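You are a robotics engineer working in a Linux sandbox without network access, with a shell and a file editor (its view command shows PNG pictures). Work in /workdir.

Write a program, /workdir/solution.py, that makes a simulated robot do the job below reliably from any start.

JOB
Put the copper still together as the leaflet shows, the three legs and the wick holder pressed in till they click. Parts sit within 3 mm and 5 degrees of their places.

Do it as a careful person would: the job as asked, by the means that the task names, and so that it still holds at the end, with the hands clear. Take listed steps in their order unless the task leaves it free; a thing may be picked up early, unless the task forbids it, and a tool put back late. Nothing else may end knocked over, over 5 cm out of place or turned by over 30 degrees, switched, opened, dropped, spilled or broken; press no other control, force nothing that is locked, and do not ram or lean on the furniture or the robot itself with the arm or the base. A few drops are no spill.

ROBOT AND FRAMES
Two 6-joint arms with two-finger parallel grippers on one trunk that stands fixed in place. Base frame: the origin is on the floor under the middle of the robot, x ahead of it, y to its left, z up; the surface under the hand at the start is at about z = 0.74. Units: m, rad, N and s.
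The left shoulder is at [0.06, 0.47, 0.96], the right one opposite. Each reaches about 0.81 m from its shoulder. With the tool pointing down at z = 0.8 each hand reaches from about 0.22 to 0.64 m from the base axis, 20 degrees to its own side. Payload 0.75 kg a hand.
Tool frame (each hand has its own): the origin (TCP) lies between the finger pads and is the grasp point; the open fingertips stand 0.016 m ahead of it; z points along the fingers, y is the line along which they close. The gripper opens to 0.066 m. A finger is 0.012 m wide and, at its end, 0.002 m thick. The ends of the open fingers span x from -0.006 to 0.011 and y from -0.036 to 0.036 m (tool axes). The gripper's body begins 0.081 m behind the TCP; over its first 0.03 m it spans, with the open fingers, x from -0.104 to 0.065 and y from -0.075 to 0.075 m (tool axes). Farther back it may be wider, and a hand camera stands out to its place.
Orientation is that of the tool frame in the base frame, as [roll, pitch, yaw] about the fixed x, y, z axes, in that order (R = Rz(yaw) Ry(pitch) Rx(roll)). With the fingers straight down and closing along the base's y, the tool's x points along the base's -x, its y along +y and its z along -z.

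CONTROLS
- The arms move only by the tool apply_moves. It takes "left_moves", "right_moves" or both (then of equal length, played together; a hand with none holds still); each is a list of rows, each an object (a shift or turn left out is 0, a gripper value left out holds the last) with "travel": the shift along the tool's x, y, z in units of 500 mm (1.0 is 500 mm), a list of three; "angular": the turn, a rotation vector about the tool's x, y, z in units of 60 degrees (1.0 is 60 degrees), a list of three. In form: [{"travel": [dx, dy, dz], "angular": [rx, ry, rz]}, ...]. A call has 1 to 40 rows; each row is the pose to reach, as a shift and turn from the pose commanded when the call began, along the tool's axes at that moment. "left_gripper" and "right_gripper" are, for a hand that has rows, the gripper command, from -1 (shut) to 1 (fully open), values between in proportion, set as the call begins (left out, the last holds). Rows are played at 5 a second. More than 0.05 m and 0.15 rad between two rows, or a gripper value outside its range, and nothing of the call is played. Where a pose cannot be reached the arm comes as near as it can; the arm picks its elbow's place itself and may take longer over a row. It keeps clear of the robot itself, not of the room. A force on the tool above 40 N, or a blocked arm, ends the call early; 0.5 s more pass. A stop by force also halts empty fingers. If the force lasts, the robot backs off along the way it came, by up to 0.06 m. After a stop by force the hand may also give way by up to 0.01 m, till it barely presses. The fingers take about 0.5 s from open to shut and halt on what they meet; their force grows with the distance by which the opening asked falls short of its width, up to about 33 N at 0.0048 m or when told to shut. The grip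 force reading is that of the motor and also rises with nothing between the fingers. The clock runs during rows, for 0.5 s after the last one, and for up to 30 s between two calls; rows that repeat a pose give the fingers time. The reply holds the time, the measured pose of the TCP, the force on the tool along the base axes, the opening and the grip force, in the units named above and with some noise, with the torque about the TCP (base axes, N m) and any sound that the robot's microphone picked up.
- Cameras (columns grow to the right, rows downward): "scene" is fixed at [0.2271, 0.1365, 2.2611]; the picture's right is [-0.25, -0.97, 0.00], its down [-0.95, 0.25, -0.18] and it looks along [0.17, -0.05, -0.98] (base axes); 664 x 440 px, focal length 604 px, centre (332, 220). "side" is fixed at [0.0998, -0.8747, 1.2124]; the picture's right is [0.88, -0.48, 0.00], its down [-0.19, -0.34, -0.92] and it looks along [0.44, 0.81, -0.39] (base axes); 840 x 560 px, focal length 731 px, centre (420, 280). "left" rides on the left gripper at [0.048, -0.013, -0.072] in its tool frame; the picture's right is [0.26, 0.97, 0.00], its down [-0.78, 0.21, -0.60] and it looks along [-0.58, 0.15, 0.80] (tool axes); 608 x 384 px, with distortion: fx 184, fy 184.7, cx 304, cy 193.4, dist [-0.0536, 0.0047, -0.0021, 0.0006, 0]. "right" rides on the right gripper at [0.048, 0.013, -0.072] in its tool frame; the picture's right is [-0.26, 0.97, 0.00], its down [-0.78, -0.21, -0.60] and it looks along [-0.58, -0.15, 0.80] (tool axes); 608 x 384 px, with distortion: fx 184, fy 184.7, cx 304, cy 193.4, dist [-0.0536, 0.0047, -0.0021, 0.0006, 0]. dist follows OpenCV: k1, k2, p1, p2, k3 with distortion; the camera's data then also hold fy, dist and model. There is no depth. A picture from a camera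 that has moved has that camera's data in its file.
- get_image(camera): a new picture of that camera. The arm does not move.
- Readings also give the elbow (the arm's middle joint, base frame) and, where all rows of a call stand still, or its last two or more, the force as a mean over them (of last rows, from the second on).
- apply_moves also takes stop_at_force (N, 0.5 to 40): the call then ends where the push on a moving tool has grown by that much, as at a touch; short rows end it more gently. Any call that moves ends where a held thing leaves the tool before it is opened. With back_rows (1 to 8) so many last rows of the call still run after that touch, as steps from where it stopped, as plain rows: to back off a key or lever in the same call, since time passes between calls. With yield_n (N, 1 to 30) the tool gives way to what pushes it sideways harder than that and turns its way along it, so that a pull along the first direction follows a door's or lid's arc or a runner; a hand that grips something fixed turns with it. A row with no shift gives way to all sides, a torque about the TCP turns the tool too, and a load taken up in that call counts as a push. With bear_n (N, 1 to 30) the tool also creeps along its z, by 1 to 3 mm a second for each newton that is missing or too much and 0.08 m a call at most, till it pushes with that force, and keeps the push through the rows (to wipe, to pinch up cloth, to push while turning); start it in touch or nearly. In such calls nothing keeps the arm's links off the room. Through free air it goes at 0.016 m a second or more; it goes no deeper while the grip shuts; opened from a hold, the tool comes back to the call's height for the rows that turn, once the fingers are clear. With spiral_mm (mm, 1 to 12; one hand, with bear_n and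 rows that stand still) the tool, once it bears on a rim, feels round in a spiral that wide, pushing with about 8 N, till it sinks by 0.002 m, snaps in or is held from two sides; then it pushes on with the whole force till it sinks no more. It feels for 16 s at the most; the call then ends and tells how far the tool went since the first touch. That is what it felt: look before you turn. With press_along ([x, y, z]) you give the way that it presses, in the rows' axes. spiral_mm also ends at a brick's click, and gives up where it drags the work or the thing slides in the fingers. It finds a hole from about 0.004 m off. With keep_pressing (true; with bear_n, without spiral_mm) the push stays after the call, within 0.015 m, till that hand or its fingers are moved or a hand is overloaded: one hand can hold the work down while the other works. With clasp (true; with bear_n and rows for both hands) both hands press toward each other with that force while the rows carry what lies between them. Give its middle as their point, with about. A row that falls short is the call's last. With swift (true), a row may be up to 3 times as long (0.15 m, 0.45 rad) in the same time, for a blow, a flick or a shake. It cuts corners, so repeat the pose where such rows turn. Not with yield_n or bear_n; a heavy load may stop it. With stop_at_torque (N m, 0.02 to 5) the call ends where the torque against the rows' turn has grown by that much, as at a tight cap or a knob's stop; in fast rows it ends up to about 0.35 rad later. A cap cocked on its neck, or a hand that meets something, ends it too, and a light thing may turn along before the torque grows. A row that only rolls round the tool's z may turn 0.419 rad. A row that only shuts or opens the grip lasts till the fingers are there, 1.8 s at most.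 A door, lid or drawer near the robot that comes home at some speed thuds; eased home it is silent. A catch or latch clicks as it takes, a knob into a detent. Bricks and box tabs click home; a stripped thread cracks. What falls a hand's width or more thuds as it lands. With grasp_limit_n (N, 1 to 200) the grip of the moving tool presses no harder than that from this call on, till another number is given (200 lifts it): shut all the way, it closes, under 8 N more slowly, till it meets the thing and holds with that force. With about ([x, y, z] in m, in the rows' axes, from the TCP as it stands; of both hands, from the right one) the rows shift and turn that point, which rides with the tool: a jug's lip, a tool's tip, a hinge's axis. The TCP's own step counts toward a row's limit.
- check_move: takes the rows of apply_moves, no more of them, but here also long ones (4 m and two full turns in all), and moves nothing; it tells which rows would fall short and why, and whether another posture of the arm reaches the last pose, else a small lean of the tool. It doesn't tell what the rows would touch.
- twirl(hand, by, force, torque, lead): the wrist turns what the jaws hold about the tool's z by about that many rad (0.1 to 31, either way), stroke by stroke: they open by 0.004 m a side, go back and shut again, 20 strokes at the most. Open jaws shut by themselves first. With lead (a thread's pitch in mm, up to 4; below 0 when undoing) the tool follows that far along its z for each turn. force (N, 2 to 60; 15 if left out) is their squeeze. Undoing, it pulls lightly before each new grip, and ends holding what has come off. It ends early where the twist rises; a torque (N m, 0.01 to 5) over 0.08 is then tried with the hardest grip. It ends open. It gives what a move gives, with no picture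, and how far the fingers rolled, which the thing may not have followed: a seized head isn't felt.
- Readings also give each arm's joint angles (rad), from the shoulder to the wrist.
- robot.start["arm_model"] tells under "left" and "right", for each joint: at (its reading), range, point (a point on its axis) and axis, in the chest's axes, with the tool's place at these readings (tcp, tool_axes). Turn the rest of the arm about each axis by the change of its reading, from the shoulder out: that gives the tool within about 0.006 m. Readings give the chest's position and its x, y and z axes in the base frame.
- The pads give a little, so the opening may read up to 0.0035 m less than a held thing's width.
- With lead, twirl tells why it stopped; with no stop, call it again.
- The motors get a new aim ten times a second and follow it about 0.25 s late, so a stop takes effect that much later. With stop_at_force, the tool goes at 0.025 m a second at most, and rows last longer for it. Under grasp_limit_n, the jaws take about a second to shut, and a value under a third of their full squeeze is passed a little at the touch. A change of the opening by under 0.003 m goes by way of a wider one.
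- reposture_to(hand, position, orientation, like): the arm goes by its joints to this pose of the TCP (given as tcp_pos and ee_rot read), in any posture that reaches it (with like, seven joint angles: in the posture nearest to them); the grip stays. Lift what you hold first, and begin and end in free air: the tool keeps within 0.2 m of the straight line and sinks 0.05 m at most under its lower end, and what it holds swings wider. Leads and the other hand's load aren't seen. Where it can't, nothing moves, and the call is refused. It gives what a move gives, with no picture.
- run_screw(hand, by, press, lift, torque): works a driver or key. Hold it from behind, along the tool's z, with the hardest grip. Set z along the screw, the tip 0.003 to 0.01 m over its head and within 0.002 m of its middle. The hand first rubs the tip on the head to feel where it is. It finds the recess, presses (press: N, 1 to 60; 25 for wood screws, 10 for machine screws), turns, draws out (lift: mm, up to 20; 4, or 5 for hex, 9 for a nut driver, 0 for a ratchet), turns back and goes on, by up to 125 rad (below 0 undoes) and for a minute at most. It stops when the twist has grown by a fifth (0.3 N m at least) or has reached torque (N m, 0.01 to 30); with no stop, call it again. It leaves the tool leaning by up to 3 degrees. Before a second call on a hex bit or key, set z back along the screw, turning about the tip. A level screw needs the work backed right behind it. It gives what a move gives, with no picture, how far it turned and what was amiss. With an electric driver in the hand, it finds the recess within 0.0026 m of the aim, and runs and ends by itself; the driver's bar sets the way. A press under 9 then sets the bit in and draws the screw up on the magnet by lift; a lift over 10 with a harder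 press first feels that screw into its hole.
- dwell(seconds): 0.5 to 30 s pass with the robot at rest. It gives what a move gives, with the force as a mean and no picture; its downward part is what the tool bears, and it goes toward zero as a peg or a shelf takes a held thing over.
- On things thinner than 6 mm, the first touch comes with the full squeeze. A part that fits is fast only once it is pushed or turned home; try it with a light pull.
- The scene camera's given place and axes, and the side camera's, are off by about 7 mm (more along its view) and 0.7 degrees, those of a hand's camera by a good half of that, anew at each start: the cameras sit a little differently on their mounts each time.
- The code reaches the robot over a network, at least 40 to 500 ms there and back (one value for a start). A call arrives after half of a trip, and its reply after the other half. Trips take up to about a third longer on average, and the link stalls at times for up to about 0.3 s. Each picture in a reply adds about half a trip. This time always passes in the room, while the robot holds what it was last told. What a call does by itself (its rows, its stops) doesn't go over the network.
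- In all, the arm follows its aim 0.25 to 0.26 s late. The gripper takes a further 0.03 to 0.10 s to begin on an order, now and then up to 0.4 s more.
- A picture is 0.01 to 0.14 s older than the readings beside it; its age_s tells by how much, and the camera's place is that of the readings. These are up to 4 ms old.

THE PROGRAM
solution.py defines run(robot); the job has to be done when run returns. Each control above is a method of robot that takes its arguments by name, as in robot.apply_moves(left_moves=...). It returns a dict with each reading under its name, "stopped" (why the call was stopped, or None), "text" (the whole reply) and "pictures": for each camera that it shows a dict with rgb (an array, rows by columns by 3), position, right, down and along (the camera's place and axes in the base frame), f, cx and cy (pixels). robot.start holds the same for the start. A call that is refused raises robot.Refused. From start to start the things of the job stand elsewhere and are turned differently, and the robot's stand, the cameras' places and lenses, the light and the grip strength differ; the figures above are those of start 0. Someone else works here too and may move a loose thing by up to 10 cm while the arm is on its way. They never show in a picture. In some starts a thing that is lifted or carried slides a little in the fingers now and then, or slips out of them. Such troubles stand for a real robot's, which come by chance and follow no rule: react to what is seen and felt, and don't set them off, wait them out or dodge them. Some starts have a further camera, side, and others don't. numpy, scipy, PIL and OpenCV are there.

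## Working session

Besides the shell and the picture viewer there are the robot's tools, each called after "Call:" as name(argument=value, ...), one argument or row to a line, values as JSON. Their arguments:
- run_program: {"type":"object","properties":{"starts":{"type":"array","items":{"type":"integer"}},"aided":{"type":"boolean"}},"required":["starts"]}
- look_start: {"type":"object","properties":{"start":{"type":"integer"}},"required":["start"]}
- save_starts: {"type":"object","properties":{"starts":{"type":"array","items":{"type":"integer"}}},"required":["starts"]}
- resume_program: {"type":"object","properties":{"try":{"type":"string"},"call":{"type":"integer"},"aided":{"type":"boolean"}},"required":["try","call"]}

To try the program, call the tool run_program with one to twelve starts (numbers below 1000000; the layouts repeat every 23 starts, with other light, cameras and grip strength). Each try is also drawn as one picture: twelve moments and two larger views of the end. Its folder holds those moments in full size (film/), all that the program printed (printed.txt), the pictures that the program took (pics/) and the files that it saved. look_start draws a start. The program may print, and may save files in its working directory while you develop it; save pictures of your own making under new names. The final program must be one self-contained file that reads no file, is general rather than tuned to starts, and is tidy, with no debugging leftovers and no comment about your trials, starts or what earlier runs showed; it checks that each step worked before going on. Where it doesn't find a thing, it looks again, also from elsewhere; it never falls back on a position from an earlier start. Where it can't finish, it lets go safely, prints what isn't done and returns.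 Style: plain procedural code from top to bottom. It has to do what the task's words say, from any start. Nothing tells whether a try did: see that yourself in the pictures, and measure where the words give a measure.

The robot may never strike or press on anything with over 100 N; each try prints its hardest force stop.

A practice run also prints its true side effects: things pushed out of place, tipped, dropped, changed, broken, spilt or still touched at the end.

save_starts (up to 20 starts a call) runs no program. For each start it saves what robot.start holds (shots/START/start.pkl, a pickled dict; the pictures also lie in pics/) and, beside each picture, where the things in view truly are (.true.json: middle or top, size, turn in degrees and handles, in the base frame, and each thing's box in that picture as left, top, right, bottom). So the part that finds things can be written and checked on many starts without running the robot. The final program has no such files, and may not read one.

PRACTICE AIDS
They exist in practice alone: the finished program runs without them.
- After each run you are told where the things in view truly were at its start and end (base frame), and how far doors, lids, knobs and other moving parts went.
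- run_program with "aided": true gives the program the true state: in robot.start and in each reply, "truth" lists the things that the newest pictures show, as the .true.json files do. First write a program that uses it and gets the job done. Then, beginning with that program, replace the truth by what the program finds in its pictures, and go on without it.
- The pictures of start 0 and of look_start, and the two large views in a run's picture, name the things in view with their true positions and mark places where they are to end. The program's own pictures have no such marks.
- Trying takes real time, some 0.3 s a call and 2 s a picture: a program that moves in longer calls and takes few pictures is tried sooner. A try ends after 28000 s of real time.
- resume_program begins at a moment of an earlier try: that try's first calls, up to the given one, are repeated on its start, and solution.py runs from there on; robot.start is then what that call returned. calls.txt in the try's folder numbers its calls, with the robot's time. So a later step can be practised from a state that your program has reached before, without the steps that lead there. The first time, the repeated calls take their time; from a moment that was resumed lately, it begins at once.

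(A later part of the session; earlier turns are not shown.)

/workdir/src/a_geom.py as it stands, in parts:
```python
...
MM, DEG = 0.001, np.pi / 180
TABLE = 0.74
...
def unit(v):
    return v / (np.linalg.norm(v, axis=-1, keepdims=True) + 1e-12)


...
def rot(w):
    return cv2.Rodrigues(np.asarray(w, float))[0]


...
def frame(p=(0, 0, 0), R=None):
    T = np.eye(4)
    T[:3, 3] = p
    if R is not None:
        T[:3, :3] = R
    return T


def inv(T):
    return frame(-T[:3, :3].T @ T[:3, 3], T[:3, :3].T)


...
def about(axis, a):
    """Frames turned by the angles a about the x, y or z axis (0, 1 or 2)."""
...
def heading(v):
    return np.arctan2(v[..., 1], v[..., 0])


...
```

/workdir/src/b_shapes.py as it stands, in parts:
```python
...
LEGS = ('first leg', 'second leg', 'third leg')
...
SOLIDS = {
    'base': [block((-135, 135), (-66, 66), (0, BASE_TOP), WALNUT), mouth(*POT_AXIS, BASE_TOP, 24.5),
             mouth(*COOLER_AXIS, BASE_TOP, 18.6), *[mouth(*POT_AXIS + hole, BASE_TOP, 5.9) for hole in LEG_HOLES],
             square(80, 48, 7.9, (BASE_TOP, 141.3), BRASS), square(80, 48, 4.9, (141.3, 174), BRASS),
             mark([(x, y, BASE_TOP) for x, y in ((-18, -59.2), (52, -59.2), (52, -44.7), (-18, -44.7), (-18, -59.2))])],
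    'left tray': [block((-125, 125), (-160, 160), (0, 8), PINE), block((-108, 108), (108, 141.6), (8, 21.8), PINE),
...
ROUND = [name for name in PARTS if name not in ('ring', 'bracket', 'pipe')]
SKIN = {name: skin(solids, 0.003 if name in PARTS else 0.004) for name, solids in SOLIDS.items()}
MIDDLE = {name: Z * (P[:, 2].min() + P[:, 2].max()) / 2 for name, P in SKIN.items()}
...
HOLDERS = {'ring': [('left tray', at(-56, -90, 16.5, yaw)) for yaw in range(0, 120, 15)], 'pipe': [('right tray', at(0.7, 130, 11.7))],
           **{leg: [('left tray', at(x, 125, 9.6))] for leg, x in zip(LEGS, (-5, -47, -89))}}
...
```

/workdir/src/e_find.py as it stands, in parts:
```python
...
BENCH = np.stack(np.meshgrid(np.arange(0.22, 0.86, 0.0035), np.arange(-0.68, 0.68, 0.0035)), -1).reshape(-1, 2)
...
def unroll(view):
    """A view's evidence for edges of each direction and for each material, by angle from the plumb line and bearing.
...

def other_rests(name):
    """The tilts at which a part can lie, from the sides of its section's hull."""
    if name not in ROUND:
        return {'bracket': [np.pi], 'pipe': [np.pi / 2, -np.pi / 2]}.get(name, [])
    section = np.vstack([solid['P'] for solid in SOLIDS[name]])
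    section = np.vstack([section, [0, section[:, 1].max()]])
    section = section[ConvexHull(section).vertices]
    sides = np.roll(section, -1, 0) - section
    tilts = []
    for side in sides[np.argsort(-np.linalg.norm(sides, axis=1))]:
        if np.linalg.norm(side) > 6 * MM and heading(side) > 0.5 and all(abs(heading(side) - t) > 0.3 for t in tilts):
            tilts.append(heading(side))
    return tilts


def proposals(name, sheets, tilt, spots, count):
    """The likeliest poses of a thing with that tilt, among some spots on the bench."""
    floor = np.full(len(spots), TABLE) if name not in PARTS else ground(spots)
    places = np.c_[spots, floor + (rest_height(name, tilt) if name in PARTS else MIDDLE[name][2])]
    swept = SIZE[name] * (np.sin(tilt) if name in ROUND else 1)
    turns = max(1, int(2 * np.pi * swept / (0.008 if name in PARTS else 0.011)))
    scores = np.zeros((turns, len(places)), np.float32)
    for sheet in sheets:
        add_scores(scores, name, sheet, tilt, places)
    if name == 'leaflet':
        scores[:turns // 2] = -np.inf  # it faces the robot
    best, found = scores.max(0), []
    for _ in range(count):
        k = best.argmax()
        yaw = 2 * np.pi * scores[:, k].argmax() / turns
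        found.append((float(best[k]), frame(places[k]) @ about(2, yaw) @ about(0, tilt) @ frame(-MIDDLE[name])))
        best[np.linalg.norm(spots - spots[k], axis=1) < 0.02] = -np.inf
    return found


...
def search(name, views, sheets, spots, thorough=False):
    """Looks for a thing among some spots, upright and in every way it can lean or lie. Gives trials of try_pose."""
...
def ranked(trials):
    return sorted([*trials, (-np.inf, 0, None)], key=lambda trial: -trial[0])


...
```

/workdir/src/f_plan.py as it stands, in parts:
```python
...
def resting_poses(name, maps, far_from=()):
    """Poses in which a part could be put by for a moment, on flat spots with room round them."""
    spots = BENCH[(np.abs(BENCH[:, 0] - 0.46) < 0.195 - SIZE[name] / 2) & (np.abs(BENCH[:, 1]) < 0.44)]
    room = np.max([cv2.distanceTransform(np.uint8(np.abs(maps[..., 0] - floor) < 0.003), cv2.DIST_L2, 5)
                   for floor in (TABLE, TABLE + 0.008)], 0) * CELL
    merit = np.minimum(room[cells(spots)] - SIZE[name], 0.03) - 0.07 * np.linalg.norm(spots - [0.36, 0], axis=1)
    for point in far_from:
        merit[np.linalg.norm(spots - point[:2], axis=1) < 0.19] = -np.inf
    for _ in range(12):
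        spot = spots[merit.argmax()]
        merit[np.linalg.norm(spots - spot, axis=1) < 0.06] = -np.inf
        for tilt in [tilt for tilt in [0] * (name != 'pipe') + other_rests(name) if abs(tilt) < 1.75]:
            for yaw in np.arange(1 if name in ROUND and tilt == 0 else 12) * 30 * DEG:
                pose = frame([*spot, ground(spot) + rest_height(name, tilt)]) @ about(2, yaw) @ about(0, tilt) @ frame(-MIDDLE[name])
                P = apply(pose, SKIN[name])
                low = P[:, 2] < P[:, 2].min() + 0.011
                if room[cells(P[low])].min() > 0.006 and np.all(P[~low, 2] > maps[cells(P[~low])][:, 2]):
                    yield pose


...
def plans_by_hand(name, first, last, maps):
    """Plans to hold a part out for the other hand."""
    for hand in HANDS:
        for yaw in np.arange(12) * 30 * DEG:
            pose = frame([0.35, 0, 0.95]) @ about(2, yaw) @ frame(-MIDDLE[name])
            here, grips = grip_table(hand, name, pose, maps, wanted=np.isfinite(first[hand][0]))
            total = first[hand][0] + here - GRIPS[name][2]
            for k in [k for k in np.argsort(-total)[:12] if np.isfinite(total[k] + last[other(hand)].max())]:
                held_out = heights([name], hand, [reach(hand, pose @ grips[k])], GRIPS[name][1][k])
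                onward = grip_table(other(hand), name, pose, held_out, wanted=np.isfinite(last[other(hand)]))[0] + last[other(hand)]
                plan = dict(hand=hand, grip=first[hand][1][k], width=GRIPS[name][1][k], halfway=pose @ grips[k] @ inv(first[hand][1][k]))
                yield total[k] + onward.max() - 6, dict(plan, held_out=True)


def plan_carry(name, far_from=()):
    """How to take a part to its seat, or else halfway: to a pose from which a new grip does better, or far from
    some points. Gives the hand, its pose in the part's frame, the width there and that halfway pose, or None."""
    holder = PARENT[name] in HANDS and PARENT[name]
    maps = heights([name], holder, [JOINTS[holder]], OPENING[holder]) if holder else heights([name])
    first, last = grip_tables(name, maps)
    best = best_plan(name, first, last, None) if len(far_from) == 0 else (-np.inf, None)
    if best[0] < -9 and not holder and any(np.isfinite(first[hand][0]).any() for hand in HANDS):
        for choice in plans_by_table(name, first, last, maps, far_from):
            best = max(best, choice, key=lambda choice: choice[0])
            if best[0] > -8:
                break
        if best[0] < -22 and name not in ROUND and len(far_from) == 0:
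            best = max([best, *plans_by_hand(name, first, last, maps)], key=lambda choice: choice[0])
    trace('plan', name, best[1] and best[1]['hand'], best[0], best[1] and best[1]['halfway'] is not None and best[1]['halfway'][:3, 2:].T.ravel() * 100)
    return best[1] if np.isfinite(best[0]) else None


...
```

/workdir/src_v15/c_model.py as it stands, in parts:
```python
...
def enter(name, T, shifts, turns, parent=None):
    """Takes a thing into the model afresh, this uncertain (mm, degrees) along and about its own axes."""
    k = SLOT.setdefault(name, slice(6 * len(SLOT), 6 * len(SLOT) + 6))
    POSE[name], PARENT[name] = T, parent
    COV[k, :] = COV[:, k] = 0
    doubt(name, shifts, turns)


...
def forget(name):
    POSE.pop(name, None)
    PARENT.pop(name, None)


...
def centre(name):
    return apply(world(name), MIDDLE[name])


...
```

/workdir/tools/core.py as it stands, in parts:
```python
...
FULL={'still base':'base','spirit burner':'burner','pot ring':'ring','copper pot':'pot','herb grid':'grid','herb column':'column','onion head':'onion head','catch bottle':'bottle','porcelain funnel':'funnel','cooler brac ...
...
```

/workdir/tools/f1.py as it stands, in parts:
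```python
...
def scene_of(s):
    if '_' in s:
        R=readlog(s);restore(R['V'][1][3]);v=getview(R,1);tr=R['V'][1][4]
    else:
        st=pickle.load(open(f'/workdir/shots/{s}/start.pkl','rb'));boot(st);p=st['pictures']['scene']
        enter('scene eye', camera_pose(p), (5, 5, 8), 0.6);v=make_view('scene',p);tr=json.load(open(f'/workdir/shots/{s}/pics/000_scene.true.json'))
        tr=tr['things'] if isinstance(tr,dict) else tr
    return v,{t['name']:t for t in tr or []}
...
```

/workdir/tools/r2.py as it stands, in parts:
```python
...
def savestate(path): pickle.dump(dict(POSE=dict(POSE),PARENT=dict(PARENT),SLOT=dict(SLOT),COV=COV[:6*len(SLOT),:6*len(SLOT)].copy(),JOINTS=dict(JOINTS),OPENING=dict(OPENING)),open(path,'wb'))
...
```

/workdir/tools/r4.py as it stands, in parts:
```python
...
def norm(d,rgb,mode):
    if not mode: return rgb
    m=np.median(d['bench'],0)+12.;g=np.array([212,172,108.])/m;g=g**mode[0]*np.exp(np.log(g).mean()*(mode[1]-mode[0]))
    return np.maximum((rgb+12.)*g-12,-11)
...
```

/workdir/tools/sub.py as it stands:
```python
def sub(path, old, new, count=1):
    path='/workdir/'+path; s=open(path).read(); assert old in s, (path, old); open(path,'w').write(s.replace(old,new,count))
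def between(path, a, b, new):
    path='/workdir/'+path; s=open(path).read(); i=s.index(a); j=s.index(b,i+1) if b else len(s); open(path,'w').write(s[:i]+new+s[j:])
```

```bash
cd /workdir/tools; export OPENBLAS_NUM_THREADS=1; tail -3 /tmp/a.txt; python3 - <<'E'
from sub import *
between('src/e_find.py',"def other_rests","def proposals",'''def other_rests(name):
    """The tilts at which a part can lie: on those sides of its section's hull that are under its centre."""
    if name not in ROUND:
        return {'bracket': [np.pi], 'pipe': [np.pi / 2, -np.pi / 2]}.get(name, [])
    section = np.vstack([solid['P'] for solid in SOLIDS[name]])
    section = np.vstack([section, section * [-1, 1]])
    section = section[ConvexHull(section).vertices]
    sides = np.roll(section, -1, 0) - section
    along = np.sum(([0, SKIN[name][:, 2].mean()] - section) * unit(sides), 1)
    under = (along > 0) & (along < np.linalg.norm(sides, axis=1)) & (np.linalg.norm(sides, axis=1) > 6 * MM)
    return [tilt for tilt in heading(sides[under]) % (2 * np.pi) if 0.5 < tilt < 3.2]


''')
sub('src/f_plan.py',"for tilt in [tilt for tilt in [0] * (name != 'pipe') + other_rests(name) if abs(tilt) < 1.75]:","for tilt in [tilt for tilt in [0] * (name != 'pipe') + other_rests(name) if tilt < 2.5]:")
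sub('src/f_plan.py',"if best[0] < -22 and name not in ROUND","if best[0] < -15 and name not in ROUND")
sub('src/f_plan.py',"yield total[k] + onward.max() - 6, dict","yield total[k] + onward.max() - 4, dict")
E
cd ..; python3 -c "
import sys; sys.path[:0]=['tools']
from core import *
print({n:np.degrees(other_rests(n)).round().tolist() for n in ROUND})"
cat > tools/p3.py <<'E'
# states of the other layouts, from the truth of the saved shots
from r2 import *
from f1 import scene_of
def yawed(t,n):
    return frame(t['centre'],rot(Z*np.radians(t['yaw'])))@frame([0,-0.0135 if n=='bracket' else 0,-t['size'][2]/2])
for s in sys.argv[1:]:
    v,tr=scene_of(s);enter('leaflet',ranked(search('leaflet',[v],[unroll(v)],BENCH))[0][2],1,1);forget('scene eye')
    for k,t in tr.items():
        n=FULL[k];T=yawed(t,n)
        if t.get('tilt',0)>45: T=frame(t['centre'])@about(2,np.radians(t['yaw']))@about(0,np.radians(t['tilt']))@frame(-MIDDLE[n])
        if n=='first leg':
            L=T@inv(HOLDERS['third leg'][0][1]);L[2,3]=TABLE;enter('left tray',L,1,1)
            for leg in LEGS: enter(leg,L@HOLDERS[leg][0][1],1,1)
            continue
        if n=='pipe': L=T@inv(HOLDERS['pipe'][0][1]);L[2,3]=TABLE;enter('right tray',L,1,1)
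        enter(n,T,1,1)
    savestate(f'/tmp/gt_tru_{s}.pkl')
E
python3 tools/p3.py 2 3 4 5 6 8 11 16 18 21 22; (timeout 500 python3 tools/p1.py 017_start{7,12} > /tmp/a.txt 2>&1 &) ; timeout 500 python3 tools/p1.py tru_{2,3,4,5,6,8,11,16,18,21,22} 017_start14 > /tmp/b.txt 2>&1; cat /tmp/a.txt /tmp/b.txt
```

```text
10 23s wick h blocked by ['pot'] l-4>(0.40,0.14,0) l-4 | bracke r-11>(0.38,-0.23,0) r-7
12 55s wick h blocked by [] FAIL at [0.65 0.2 ] | bottle r-9 | bracke r-8>(0.30,0.07,0) l-3
0 6s 
{'burner': [90.0, 139.0, 180.0], 'wick holder': [51.0, 90.0, 130.0], 'first leg': [90.0], 'second leg': [90.0], 'third leg': [90.0], 'pot': [180.0, 53.0, 75.0, 99.0, 110.0], 'grid': [128.0, 180.0], 'column': [90.0, 180.0], 'onion head': [180.0, 69.0, 86.0, 126.0], 'bottle': [180.0, 90.0], 'funnel': [180.0, 62.0], 'cooling pot': [82.0, 180.0], 'coil': [180.0, 90.0], 'thermometer': [90.0, 180.0, 48.0]}
7 87s wick h blocked by ['first leg', 'second leg'] l-9>(0.29,0.09,0) blocked by ['second leg'] l-8>(0.60,0.44,0) l-67>(0.30,-0.02,130) r-15>(0.45,-0.29,51) r-4
12 101s wick h l-68>(0.34,0.02,130) l-15>(0.39,0.09,51) l-4 | bottle r-9 | bracke r-8>(0.30,0.07,0) l-3
2 37s bracke r-34>(0.36,0.00,0) r-34>(0.36,0.00,0) r-34>(0.36,0.00,0) r-34>(0.36,0.00,0) r-34>(0.36,0.00,0) r-34>(0.36,0.00,0) FAIL at [0.36 0.  ]
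3 6s 
4 5s 
5 7s bracke l-11>(0.36,0.02,0) l-7
6 8s onion  r-4>(0.37,-0.01,0) l-1 | bracke r-12>(0.30,-0.01,0) l-7
8 6s 
11 6s wick h l-7
16 5s burner blocked by [] FAIL at [0.78 0.31]
18 33s bracke r-35>(0.39,0.01,0) r-35>(0.39,0.01,0) r-35>(0.39,0.01,0) r-35>(0.39,0.01,0) r-35>(0.39,0.01,0) r-35>(0.39,0.01,0) FAIL at [0.39 0.01]
21 9s 
22 6s bracke r-7
14 80s burner l-8>(0.28,-0.09,0) r-3 | wick h l-15>(0.32,-0.12,51) r-4 | second l-9>(0.30,0.12,0) r-2 | ring l-10 | grid l-9>(0.35,0.12,0) r-4 | bottle r-8 | pipe r-59>(0.34,0.01,90) r-16>(0.35,0.00,AIR) l-3 | thermo l-8>(0.29,-0.01,48) r-3
```

```bash
cd /workdir; wc -l src/*; ls tools runs
```

```text
  292 src/a_geom.py
  103 src/b_shapes.py
  156 src/c_model.py
  196 src/d_fit.py
  248 src/e_find.py
  337 src/f_plan.py
  304 src/g_move.py
  226 src/h_job.py
 1862 total
runs:
002_start1
004_start0
005_start23
006_start2
006_start24
007_start27
007_start3
008_start27
009_start34
009_start6
009_start8
010_start14
010_start8
011_start21
011_start3
012_start21
012_start3
013_start21
013_start3
014_start21
014_start4
015_start21
015_start4
016_start1
016_start12
016_start14
016_start19
016_start5
016_start9
017_start0
017_start1
017_start10
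017_start12
017_start13
017_start14
017_start15
017_start17
017_start20
017_start7
017_start9

tools:
ba.py
build.sh
core.py
dev.py
devtail.py
e1.py
e2.py
f1.py
f2.py
geo.py
id1.py
id2.py
id3.py
id4.py
id5.py
id6.py
j1.py
j2.py
j3.py
k1.py
k2.py
k3.py
k4.py
kin0.py
m1.py
m2.py
m3.py
m4.py
mont.py
old
p1.py
p2.py
p3.py
q1.py
q2.py
q3.py
q4.py
r1.py
r2.py
r3.py
r4.py
r5.py
r6.py
r7.py
r8.py
res.py
sub.py
t0.py
t1.py
t10.py
t11.py
t12.py
t13.py
t2.py
t3.py
t4.py
t5.py
t6.py
t7.py
t8.py
t9.py
tr.sh
truth.py
v.py
v2.py
x_data.py
x_id.py
z1.py
```

```bash
cd /workdir; cat src/a_geom.py src/b_shapes.py
```

```text
import cv2
import numpy as np
from scipy.linalg import block_diag
from scipy.ndimage import gaussian_filter
from scipy.spatial import ConvexHull

MM, DEG = 0.001, np.pi / 180
TABLE = 0.74
EYE = np.eye(4)
X, Y, Z = np.eye(3)


# ---------------------------------------------------------------- poses

def unit(v):
    return v / (np.linalg.norm(v, axis=-1, keepdims=True) + 1e-12)


def cross(a, b):
    return np.stack([a[..., 1] * b[..., 2] - a[..., 2] * b[..., 1], a[..., 2] * b[..., 0] - a[..., 0] * b[..., 2],
                     a[..., 0] * b[..., 1] - a[..., 1] * b[..., 0]], -1)


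def rot(w):
    return cv2.Rodrigues(np.asarray(w, float))[0]


def rotvec(R):
    w = np.array([R[2, 1] - R[1, 2], R[0, 2] - R[2, 0], R[1, 0] - R[0, 1]]) / 2
    return w if R.trace() > 2.9999 else cv2.Rodrigues(np.ascontiguousarray(R))[0][:, 0]


def frame(p=(0, 0, 0), R=None):
    T = np.eye(4)
    T[:3, 3] = p
    if R is not None:
        T[:3, :3] = R
    return T


def inv(T):
    return frame(-T[:3, :3].T @ T[:3, 3], T[:3, :3].T)


def apply(T, P):
    if T.ndim == 2 or np.ndim(P) == 1:
        return np.asarray(P) @ T[..., :3, :3].swapaxes(-1, -2) + T[..., :3, 3]
    return P @ T[..., :3, :3].swapaxes(-1, -2) + T[..., None, :3, 3]


def turn_about(point, w):
    R = rot(w)
    return frame(point - R @ point, R)


def screw(twist):
    """The rigid motion of a twist (shift of the origin, turn)."""
    v, w = twist[:3], twist[3:]
    a = max(np.linalg.norm(w), 1e-4)
    wv = cross(w, v)
    return frame(v + (1 - np.cos(a)) / a ** 2 * wv + (a - np.sin(a)) / a ** 3 * cross(w, wv), rot(w))


def twist_of(T):
    return np.r_[T[:3, 3], rotvec(T[:3, :3])]


def adjoint(T):
    """Takes twists from a frame's own axes and origin to those of its parent."""
    A = np.zeros((6, 6))
    A[:3, :3] = A[3:, 3:] = T[:3, :3]
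    A[:3, 3:] = cross(T[:3, 3], T[:3, :3].T).T
    return A


def about(axis, a):
    """Frames turned by the angles a about the x, y or z axis (0, 1 or 2)."""
    T = np.zeros(np.shape(a) + (4, 4)) + EYE
    i, j = (axis + 1) % 3, (axis + 2) % 3
    T[..., i, i] = T[..., j, j] = np.cos(a)
    T[..., j, i], T[..., i, j] = np.sin(a), -np.sin(a)
    return T


def blend(A, B, u):
    """The pose a fraction u of the straight way from A to B."""
    return frame(A[:3, 3] + u * (B - A)[:3, 3], rot(u * rotvec(B[:3, :3] @ A[:3, :3].T)) @ A[:3, :3])


def angle(a, b):
    return np.arctan2(np.linalg.norm(cross(a, b), axis=-1), np.sum(a * b, axis=-1))


def swing(a, b):
    """The shortest turn that takes direction a to direction b."""
    axis = cross(a, b)
    if np.linalg.norm(axis) < 1e-9:
        axis = cross(a, X if abs(a[0]) < 0.9 else Y)
    return rot(unit(axis) * angle(a, b))


def heading(v):
    return np.arctan2(v[..., 1], v[..., 0])


def level(a):
    return np.stack([np.cos(a), np.sin(a), np.zeros_like(a, float)], -1)


def wrap(a):
    return (a + np.pi) % (2 * np.pi) - np.pi


def at(x=0.0, y=0.0, z=0.0, yaw=0.0):
    """A frame from millimetres and degrees."""
    return frame(np.array([x, y, z]) * MM, rot(Z * np.radians(yaw)))


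# ---------------------------------------------------------------- solids

COPPER, BRASS, GREEN, STEEL, WHITE, BROWN, WALNUT, PINE, PAPER, DARK, NOTHING = range(11)


def lathe(rows, place=EYE, plain=0):
    """A turned solid. Rows are (radius, height[, material from this crease on]) in mm, anticlockwise round its section.
    Within the radius plain, its creases and rims don't show."""
    P = np.array([row[:2] for row in rows], float) * MM
    stuff = []
    for row in rows:
        stuff.append(row[2] if len(row) > 2 else stuff[-1])
    stuff = np.array(stuff)
    step = np.roll(P, -1, 0) - P
    normal = unit(np.c_[step[:, 1], -step[:, 0]])
    crease = (np.sum(normal * np.roll(normal, 1, 0), 1) < 0.8) | np.array([len(row) > 2 for row in rows])
    middle = np.array([0, 0, (P[:, 1].min() + P[:, 1].max()) / 2])
    return dict(kind='lathe', P=P, step=step, normal=normal, stuff=stuff, place=place, drawn=True, hides=True,
                rim=P[:, 0] > plain * MM, crease=crease & (P[:, 0] > plain * MM), face=np.flatnonzero(2 * P[:, 0] + step[:, 0] > 0),
                middle=apply(place, middle), radius=np.hypot(P[:, 0], P[:, 1] - middle[2]).max())


def tube(a, b, radius, stuff):
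    a, b = np.array(a, float), np.array(b, float)
    length = np.linalg.norm(b - a)
    return lathe([(0, 0, stuff), (radius, 0), (radius, length), (0, length)], frame(a * MM, swing(Z, unit(b - a))), np.inf)


def hull(points, stuff, drawn=True, hides=True):
    """A convex solid from its corners in mm."""
    P = np.array(points, float) * MM
    H = ConvexHull(P)
    lines = []
    for i, corners in enumerate(H.simplices):
        for k, j in enumerate(H.neighbors[i]):
            if j > i and H.equations[i, :3] @ H.equations[j, :3] < 0.99999:
                lines.append([*P[np.delete(corners, k)], H.equations[i, :3], H.equations[j, :3]])
    middle = (P.min(0) + P.max(0)) / 2
    return dict(kind='hull', P=P, planes=np.unique(H.equations.round(7), axis=0), lines=np.array(lines), stuff=stuff,
                corners=P[H.simplices], place=EYE, drawn=drawn, hides=hides, middle=middle, radius=np.linalg.norm(P - middle, axis=1).max())


def block(xs, ys, zs, stuff, **more):
    return hull([(x, y, z) for x in xs for y in ys for z in zs], stuff, **more)


def mark(points, normal=Z):
    """A line drawn on a flat face, such as the mouth of a hole."""
    P = np.array(points, float) * MM
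    lines = np.array([[a, b, normal, normal] for a, b in zip(P, P[1:])])
    return dict(kind='mark', P=P, lines=lines, place=EYE, drawn=True, hides=False, middle=P.mean(0),
                radius=np.linalg.norm(P - P.mean(0), axis=1).max())


def mouth(x, y, z, radius):
    solid = lathe([(radius, z, DARK), (radius + 0.01, z), (radius, z + 0.01)], at(x, y), np.inf)
    solid.update(hides=False, crease=np.array([True, False, False]), face=np.array([], int))
    return solid


def pierce(solid, origin, rays):
    """Distance along each ray to the solid, and the material there (solid's own frame)."""
    if solid['kind'] == 'hull':
        planes = solid['planes']
        rate = rays @ planes[:, :3].T + 1e-12
        t = -(planes[:, :3] @ origin + planes[:, 3]) / rate
        near = np.where(rate < 0, t, -np.inf).max(1)
        far = np.where(rate > 0, t, np.inf).min(1)
        return np.where((near < far) & (near > 0), near, np.inf), np.full(len(rays), solid['stuff'])
    k = solid['face']
    P, step, (nr, nz) = solid['P'][k], solid['step'][k], solid['normal'][k].T
    c = nr * P[:, 0] + nz * (P[:, 1] - origin[2])
    flat, dot, dz = rays[:, :1] ** 2 + rays[:, 1:2] ** 2, rays[:, :2] @ origin[:2, None], rays[:, 2:]
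    home = origin[:2] @ origin[:2]
    A = nr ** 2 * flat - (nz * dz) ** 2 + 1e-14
    B = nr ** 2 * dot + nz * c * dz
    root = B ** 2 - A * (nr ** 2 * home - c ** 2)
    t = (-B - np.sign(nr) * np.sqrt(np.maximum(root, 0))) / A
    r = np.sqrt(np.maximum(home + t * (2 * dot + t * flat), 0)) - P[:, 0]
    z = origin[2] + t * dz - P[:, 1]
    along = (r * step[:, 0] + z * step[:, 1]) / np.sum(step ** 2, 1)
    t = np.where((root > -1e-12) & (t > 0) & (np.abs(along - 0.5) <= 0.5) & (np.abs(r * nr + z * nz) < 1e-5), t, np.inf)
    return t.min(1), solid['stuff'][k][t.argmin(1)]


def distance(solid, P):
    """How far points lie outside a solid (solid's own frame); below zero inside it."""
    if solid['kind'] == 'hull':
        return np.max(P @ solid['planes'][:, :3].T + solid['planes'][:, 3], 1)
    k = solid['face']
    off = np.c_[np.hypot(P[:, 0], P[:, 1]), P[:, 2]][:, None] - solid['P'][k]
    step = solid['step'][k]
    along = np.clip(np.sum(off * step, 2) / np.sum(step ** 2, 1), 0, 1)
    gap = np.sqrt(np.min(np.sum((off - along[..., None] * step) ** 2, 2), 1))
    u = off[..., 1] / (step[:, 1] + 1e-12)
    within = np.sum((u >= 0) & (u < 1) & (off[..., 0] < u * step[:, 0]), 1) % 2 == 1
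    return np.where(within, -gap, gap)


def skin(solids, spacing):
    """Points spread over the surface of some solids."""
    points = []
    for solid in solids:
        if solid['kind'] == 'hull':
            points.append(solid['P'])
            for a, b, c in solid['corners']:
                u = np.linspace(0, 1, 2 + int(max(np.linalg.norm(b - a), np.linalg.norm(c - a)) / spacing))[:, None]
                v = np.linspace(0, 1, 2 + int(np.linalg.norm(c - b) / spacing))[:, None, None]
                points.append((a + u * (b - a + v * (c - b))).reshape(-1, 3))
        elif solid['hides']:
            k, u = spread(np.round(np.linalg.norm(solid['step'], axis=1) / spacing).astype(int))
            rings = np.vstack([solid['P'], solid['P'][k] + u[:, None] * solid['step'][k]])
            k, u = spread(np.ceil(2 * np.pi * rings[:, 0] / spacing + 0.1).astype(int))
            points.append(apply(solid['place'], level(2 * np.pi * u) * rings[k, :1] + Z * rings[k, 1:]))
    points = np.vstack(points)
    return points[np.unique(np.round(points / spacing * 1.1) @ [1, 1e3, 1e6], return_index=True)[1]]


def cast(bodies, origin, rays):
    """For each ray: distance, material and index of the first body that it meets. A body is (solids, pose)."""
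    depth, stuff, which = np.full(len(rays), np.inf), np.full(len(rays), NOTHING), np.full(len(rays), -1)
    for i, (solids, T) in enumerate(bodies):
        o, d = (origin - T[:3, 3]) @ T[:3, :3], rays @ T[:3, :3]
        for solid in solids:
            if not solid['hides']:
                continue
            to = solid['middle'] - o
            gap = to @ to - solid['radius'] ** 2
            near = np.flatnonzero(d @ to > np.sqrt(gap)) if gap > 0 else np.arange(len(d))
            if len(near):
                S = solid['place']
                t, s = pierce(solid, (o - S[:3, 3]) @ S[:3, :3], d[near] @ S[:3, :3])
                first = t < depth[near]
                depth[near[first]], stuff[near[first]], which[near[first]] = t[first], s[first], i
    return depth, stuff, which


def spread(counts):
    """For runs of the given lengths: the run of each sample and its fraction along that run."""
    run = np.repeat(np.arange(len(counts)), counts)
    return run, (np.arange(len(run)) - (np.cumsum(counts) - counts)[run] + 0.5) / counts[run]


def outline(solid, eye, spacing):
    """Points on the creases and outlines that face an eye (solid's own frame), their tangents and which are outlines."""
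    if solid['kind'] != 'lathe':
        a, b, n1, n2 = solid['lines'].transpose(1, 0, 2)
        f1, f2 = np.sum(n1 * (eye - a), 1) > 0, np.sum(n2 * (eye - a), 1) > 0
        sharp = (np.sum(n1 * n2, 1) < 0.8) | (solid['kind'] == 'mark')
        keep = (f1 != f2) | (f1 & sharp)
        a, b, rim = a[keep], b[keep], (f1 != f2)[keep]
        run, u = spread(np.round(np.linalg.norm(b - a, axis=1) / spacing).astype(int))
        return a[run] + u[:, None] * (b - a)[run], unit(b - a)[run], rim[run]
    P, step, (nr, nz) = solid['P'], solid['step'], solid['normal'].T
    out, toward = np.hypot(eye[0], eye[1]) + 1e-9, heading(eye)
    lean = nz * (eye[2] - P[:, 1]) - nr * P[:, 0]
    k, u = spread(np.where(P[:, 0] > 0, np.maximum(8, np.round(2 * np.pi * P[:, 0] / spacing)), 0).astype(int))
    phi = 2 * np.pi * u
    f1, f2 = (nr[j] * out * np.cos(phi) + lean[j] > 0 for j in (k, k - 1))
    convex = (np.roll(nr, 1) * nz - np.roll(nz, 1) * nr)[k] > 0
    rim = (f1 != f2) & convex & solid['rim'][k]
    keep = rim | (solid['crease'][k] & ((f1 & f2) | (len(solid['face']) == 0)))
    k, phi, rim = k[keep], phi[keep] + toward, rim[keep]
    c, s = np.cos(phi), np.sin(phi)
    points, tangents = [np.c_[P[k, 0] * c, P[k, 0] * s, P[k, 1]]], [np.c_[-s, c, 0 * c]]
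    sides = np.array([j for j in solid['face'] if nr[j] > 0.05 and abs(lean[j]) < nr[j] * out], int)
    j, u = spread(np.round(np.linalg.norm(step[sides], axis=1) / spacing + 0.1).astype(int))
    j = sides[j]
    for sign in (1, -1):
        phi = toward + sign * np.arccos(-lean[j] / (nr[j] * out))
        c, s, (r, z) = np.cos(phi), np.sin(phi), (P[j] + u[:, None] * step[j]).T
        points.append(np.c_[r * c, r * s, z])
        tangents.append(unit(np.c_[step[j, 0] * c, step[j, 0] * s, step[j, 1]]))
    return np.vstack(points), np.vstack(tangents), np.r_[rim, np.ones(2 * len(j), bool)]


# ---------------------------------------------------------------- the kit, in mm

def square(x, y, half, zs, stuff):
    return block((x - half, x + half), (y - half, y + half), zs, stuff)


def finger(side):
    """One finger in the tool's frame with the grip shut; its inner face slopes away from the tip."""
    def face(x, z, off=0.0):
        return x, side * (0.2 + 0.093 * (16 - z) + off), z

    tip = [face(8.8, 16), face(-1.4, 16)]
    back = [face(8.8, 16, 1), (18.5, side * 20.1, -30)]
    root = [(x, side * y, z) for x, z in ((20, -40), (25, -44), (27.5, -50), (26.5, -57), (20, -85), (-22, -85), (-24, -55))
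            for y in (6, 26)]
    return [hull(tip + back + [face(-1.4, 16, 1), face(19.5, -38), face(-24.3, -50), (19.5, side * 23, -38),
                               (-24.3, side * 26, -50), face(-24, -60), face(20, -60)], DARK, drawn=False),
            hull(root, DARK, drawn=False),
            mark([face(19.5, -38), *tip, face(-24.3, -50)], -side * Y),
            mark([face(10.7, -42), face(2.6, -2.1), face(-15.2, -53)], -side * Y), mark(back, X)]


POT_AXIS, COOLER_AXIS, BASE_TOP = np.array([-65.0, -4.0]), np.array([80.0, -4.0]), 22.2
LEG_HOLES = 44 * level(np.radians([90, 210, 330]))[:, :2]
LEGS = ('first leg', 'second leg', 'third leg')
LEG = [lathe([(0, 0, STEEL), (4.5, 0), (5.5, 1), (5.5, 12.2, GREEN), (8, 12.2), (8, 78), (3.9, 78, STEEL), (3.9, 85.5),
              (2.5, 87), (0, 87)])]
SOLIDS = {
    'base': [block((-135, 135), (-66, 66), (0, BASE_TOP), WALNUT), mouth(*POT_AXIS, BASE_TOP, 24.5),
             mouth(*COOLER_AXIS, BASE_TOP, 18.6), *[mouth(*POT_AXIS + hole, BASE_TOP, 5.9) for hole in LEG_HOLES],
             square(80, 48, 7.9, (BASE_TOP, 141.3), BRASS), square(80, 48, 4.9, (141.3, 174), BRASS),
             mark([(x, y, BASE_TOP) for x, y in ((-18, -59.2), (52, -59.2), (52, -44.7), (-18, -44.7), (-18, -59.2))])],
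    'left tray': [block((-125, 125), (-160, 160), (0, 8), PINE), block((-108, 108), (108, 141.6), (8, 21.8), PINE),
                  mouth(38.2, 125, 21.8, 6.4), mouth(86, 125, 21.8, 3.4),
                  *[block((-111, -1), (y - 2.8, y + 2.8), (8, 16.5), PINE) for y in (-115, -65)]],
    'right tray': [block((-125, 125), (-160, 160), (0, 8), PINE), square(-71.8, 130, 13.8, (8, 49), PINE),
                   square(73.2, 130, 13.8, (8, 21.6), PINE), square(88.1, 50, 21.9, (8, 19.7), PINE),
                   square(80.1, -60, 17.9, (8, 23.9), PINE)],
    'leaflet': [hull([(x, y + k, z) for x in (-214, 214) for y, z in ((0, 3), (153, 260)) for k in (0, 3)], PAPER),
                block((-212, 212), (4, 193), (0, 3), PAPER),
                hull([(x, y, z) for x in (-130, 130) for y, z in ((8, 0), (135, 210), (170, 0))], PAPER, drawn=False)],
    'burner': [lathe([(0, 0, STEEL), (23, 0), (24, 1), (24, 26), (22, 28.4, STEEL), (11, 32.2), (11, 38), (6.3, 38),
                      (6.3, 26), (0, 26)])],
    'wick holder': [lathe([(0, 0, BRASS), (5, 0), (6, 1), (6, 8.2), (11.8, 8.2), (11.8, 17), (4, 17), (4, 20),
                           (3.4, 20, WHITE), (3.4, 27), (2.4, 28), (0, 28)])],
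    **{leg: LEG for leg in LEGS},
    'ring': [lathe([(33, 0, GREEN), (54, 0), (54, 5), (33, 5)]), *[mouth(*hole, 5, 4.5) for hole in LEG_HOLES]],
    'pot': [lathe([(0, 0, COPPER), (30.9, 0), (30.9, 4.3), (39.1, 11), (41.5, 20), (41.7, 29), (40.5, 37), (37, 45),
                   (29.3, 53.5), (28.4, 54, BRASS), (28.4, 70), (26, 70), (26, 55, COPPER), (38, 29), (30, 5), (0, 5)])],
    'grid': [lathe([(0, 0, STEEL), (25, 0), (25, 1.7), (3.3, 1.7), (3.3, 14.8), (7, 14.8), (7, 25), (6, 26), (0, 26)])],
    'column': [lathe([(23, 0, BRASS), (24.8, 0), (25.6, 0.8), (25.6, 9.5, COPPER), (28.4, 9.5), (28.4, 46), (26.5, 46),
                      (26.5, 11.5, BRASS), (23, 9.5)])],
    'onion head': [lathe([(0, 0, BRASS), (24.6, 0), (25.4, 0.8), (25.4, 10.4, COPPER), (29, 10.5), (30.5, 14), (30.9, 20),
                          (28.9, 26), (23.6, 32), (12.9, 37.5), (9.5, 42.1, BRASS), (9.5, 53), (7.2, 53),
                          (5.1, 51.5), (5.1, 40), (0, 40)])],
    'bottle': [lathe([(0, 0, BROWN), (17, 0), (18, 1), (18, 36), (17.2, 41.5), (8.8, 48.8), (8.8, 60), (6, 60), (6, 45),
                      (0, 45)])],
    'funnel': [lathe([(0, 0, WHITE), (4.3, 0), (4.3, 13.8), (8.4, 14), (19, 27.2), (19, 36), (16.7, 36), (16.7, 28.2),
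                      (0, 15)])],
    'bracket': [lathe([(29.8, 0, GREEN), (36, 0), (36, 7.6), (29.8, 7.6)]), square(0, 52, 10.9, (0, 30), GREEN),
                block((-7, 7), (33, 43), (0, 7.6), GREEN, drawn=False),
                mark([(5.2 * a, 52 + 5.2 * b, 30) for a, b in ((1, 1), (1, -1), (-1, -1), (-1, 1), (1, 1))])],
    'cooling pot': [lathe([(0, 0, COPPER), (3.5, 0), (3.5, 9.8), (25.5, 9.8), (28.7, 11.8), (28.7, 44.3, BRASS), (33, 44.3),
                           (33, 47.5), (28.7, 47.5, COPPER), (28.7, 78), (27.5, 78), (27.5, 11.8), (0, 11.8)])],
    'coil': [lathe([(21, 0.4, COPPER), (22, 0.4), (24, 1.4), (25, 3.4), (25, 49.5), (24, 51.5), (22, 52.5), (20, 51.5),
                    (19, 49.5), (19, 3)], plain=23),
             lathe([(0, 68, COPPER), (4, 68, BRASS), (9.5, 72.1), (9.5, 88), (7.2, 88), (5.2, 86.5), (5.2, 74), (0, 74)])],
    'pipe': [lathe([(0, 27.7, BRASS), (4.5, 27.7), (4.5, 37.4), (8.1, 37.4), (8.1, 39.6), (7.3, 39.6, COPPER), (7.3, 69.8),
                    (4.1, 69.8), (4.1, 58), (0, 58)], at(-72.5)),
             lathe([(0, 0, BRASS), (4.5, 0), (4.5, 9.7), (8.1, 9.7), (8.1, 12), (6.2, 12, COPPER), (6.2, 19), (5.7, 21),
                    (5.7, 29.7), (0, 29.7)], at(72.5)),
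             tube((-68.5, 0, 48.2), (-27, 0, 50.8), 5.7, COPPER), tube((-27, 0, 50.8), (68, 0, 34.7), 5.7, COPPER),
             tube((68, 0, 34.7), (72.5, 0, 29.7), 5.7, COPPER)],
    'thermometer': [lathe([(0, 0, STEEL), (2.5, 0), (2.5, 13.9), (15, 13.9), (15, 23, WHITE), (0, 23)])],
}
FURNITURE, FLOORS = ('leaflet', 'left tray', 'right tray'), ('left tray', 'right tray', 'base')
PARTS = [name for name in SOLIDS if name != 'base' and name not in FURNITURE]
ROUND = [name for name in PARTS if name not in ('ring', 'bracket', 'pipe')]
SKIN = {name: skin(solids, 0.003 if name in PARTS else 0.004) for name, solids in SOLIDS.items()}
MIDDLE = {name: Z * (P[:, 2].min() + P[:, 2].max()) / 2 for name, P in SKIN.items()}
MIDDLE['base'] = Z * BASE_TOP * MM
SIZE = {name: np.linalg.norm(P - MIDDLE[name], axis=1).max() for name, P in SKIN.items()}

HOLDERS = {'ring': [('left tray', at(-56, -90, 16.5, yaw)) for yaw in range(0, 120, 15)], 'pipe': [('right tray', at(0.7, 130, 11.7))],
           **{leg: [('left tray', at(x, 125, 9.6))] for leg, x in zip(LEGS, (-5, -47, -89))}}
SWATCHES = {COPPER: '78310d a24f1a 7f2b06 5c1b05 ac470d aa5e2a 6e3415 ab6c41 4c0d02 cf996e 2e0601',
            BRASS: '6c3e0f 5f2904 925c0d 804306 9e7220 7f5729 491602 bd9847 bc9f6f f2ebc1 2d1304 2a0801',
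            GREEN: '568564 71936f 37371f 827b5e 373017 6c5c37 433415 546143 9eaf9c 2b3e29 292f1c',
            STEEL: 'f8f8f3 cdc5b7 bba882 ae956a c9b99d 988d7a b28f5a 7d6e57 97703d 8b8e89 636052 605139',
            WHITE: 'fdfefb f2ece0 d0c5ad b4a283 87816d 937c5d a8a99c 4f4939 70583c 575548',
            BROWN: '351209 421d11 6a2f1d 2a120b 56351e 4f2a11 3a2114 6a3a29 3d1909 37271a 644436',
            WALNUT: 'b3793a 955c26 ce9352 6c3d17 ac8052 7d532b b58f6a c2a78e e9e1d8 48210a',
            PINE: 'e0c797 ad9a6b fcf6ca a58957 c6b998 fdfdea 745d34 b68c4e 735227 75613e 5d3815',
            PAPER: 'a1957d cbb7a0 c8c2af b39d7e 776b58 8a7557 7c5e3e 4e402c 46301c 5a2e15'}

FINGERS = {side: finger(side) for side in (1, -1)}
GRIPPER = [block((-28, 28), (-72, 72), (-112, -81), DARK, drawn=False), block((-25, 26), (-60, 60), (-81, -68.5), DARK, drawn=False),
           block((-104, -28), (-28, 28), (-140, -81), DARK, drawn=False), block((-36, 36), (-36, 36), (-215, -112), DARK, drawn=False)]
HOUSING = [block((25, 66), (-36, 36), (-112, -62), DARK)]
LIMB = [block((-35, 35), (-35, 35), (0, 300), DARK, drawn=False)]
TRUNK = [block((60, 168), (-620, 620), (830, 835), DARK), *[lathe([(0, 990, DARK), (80, 990), (0, 1000)], at(60, y)) for y in (470, -470)]]
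```

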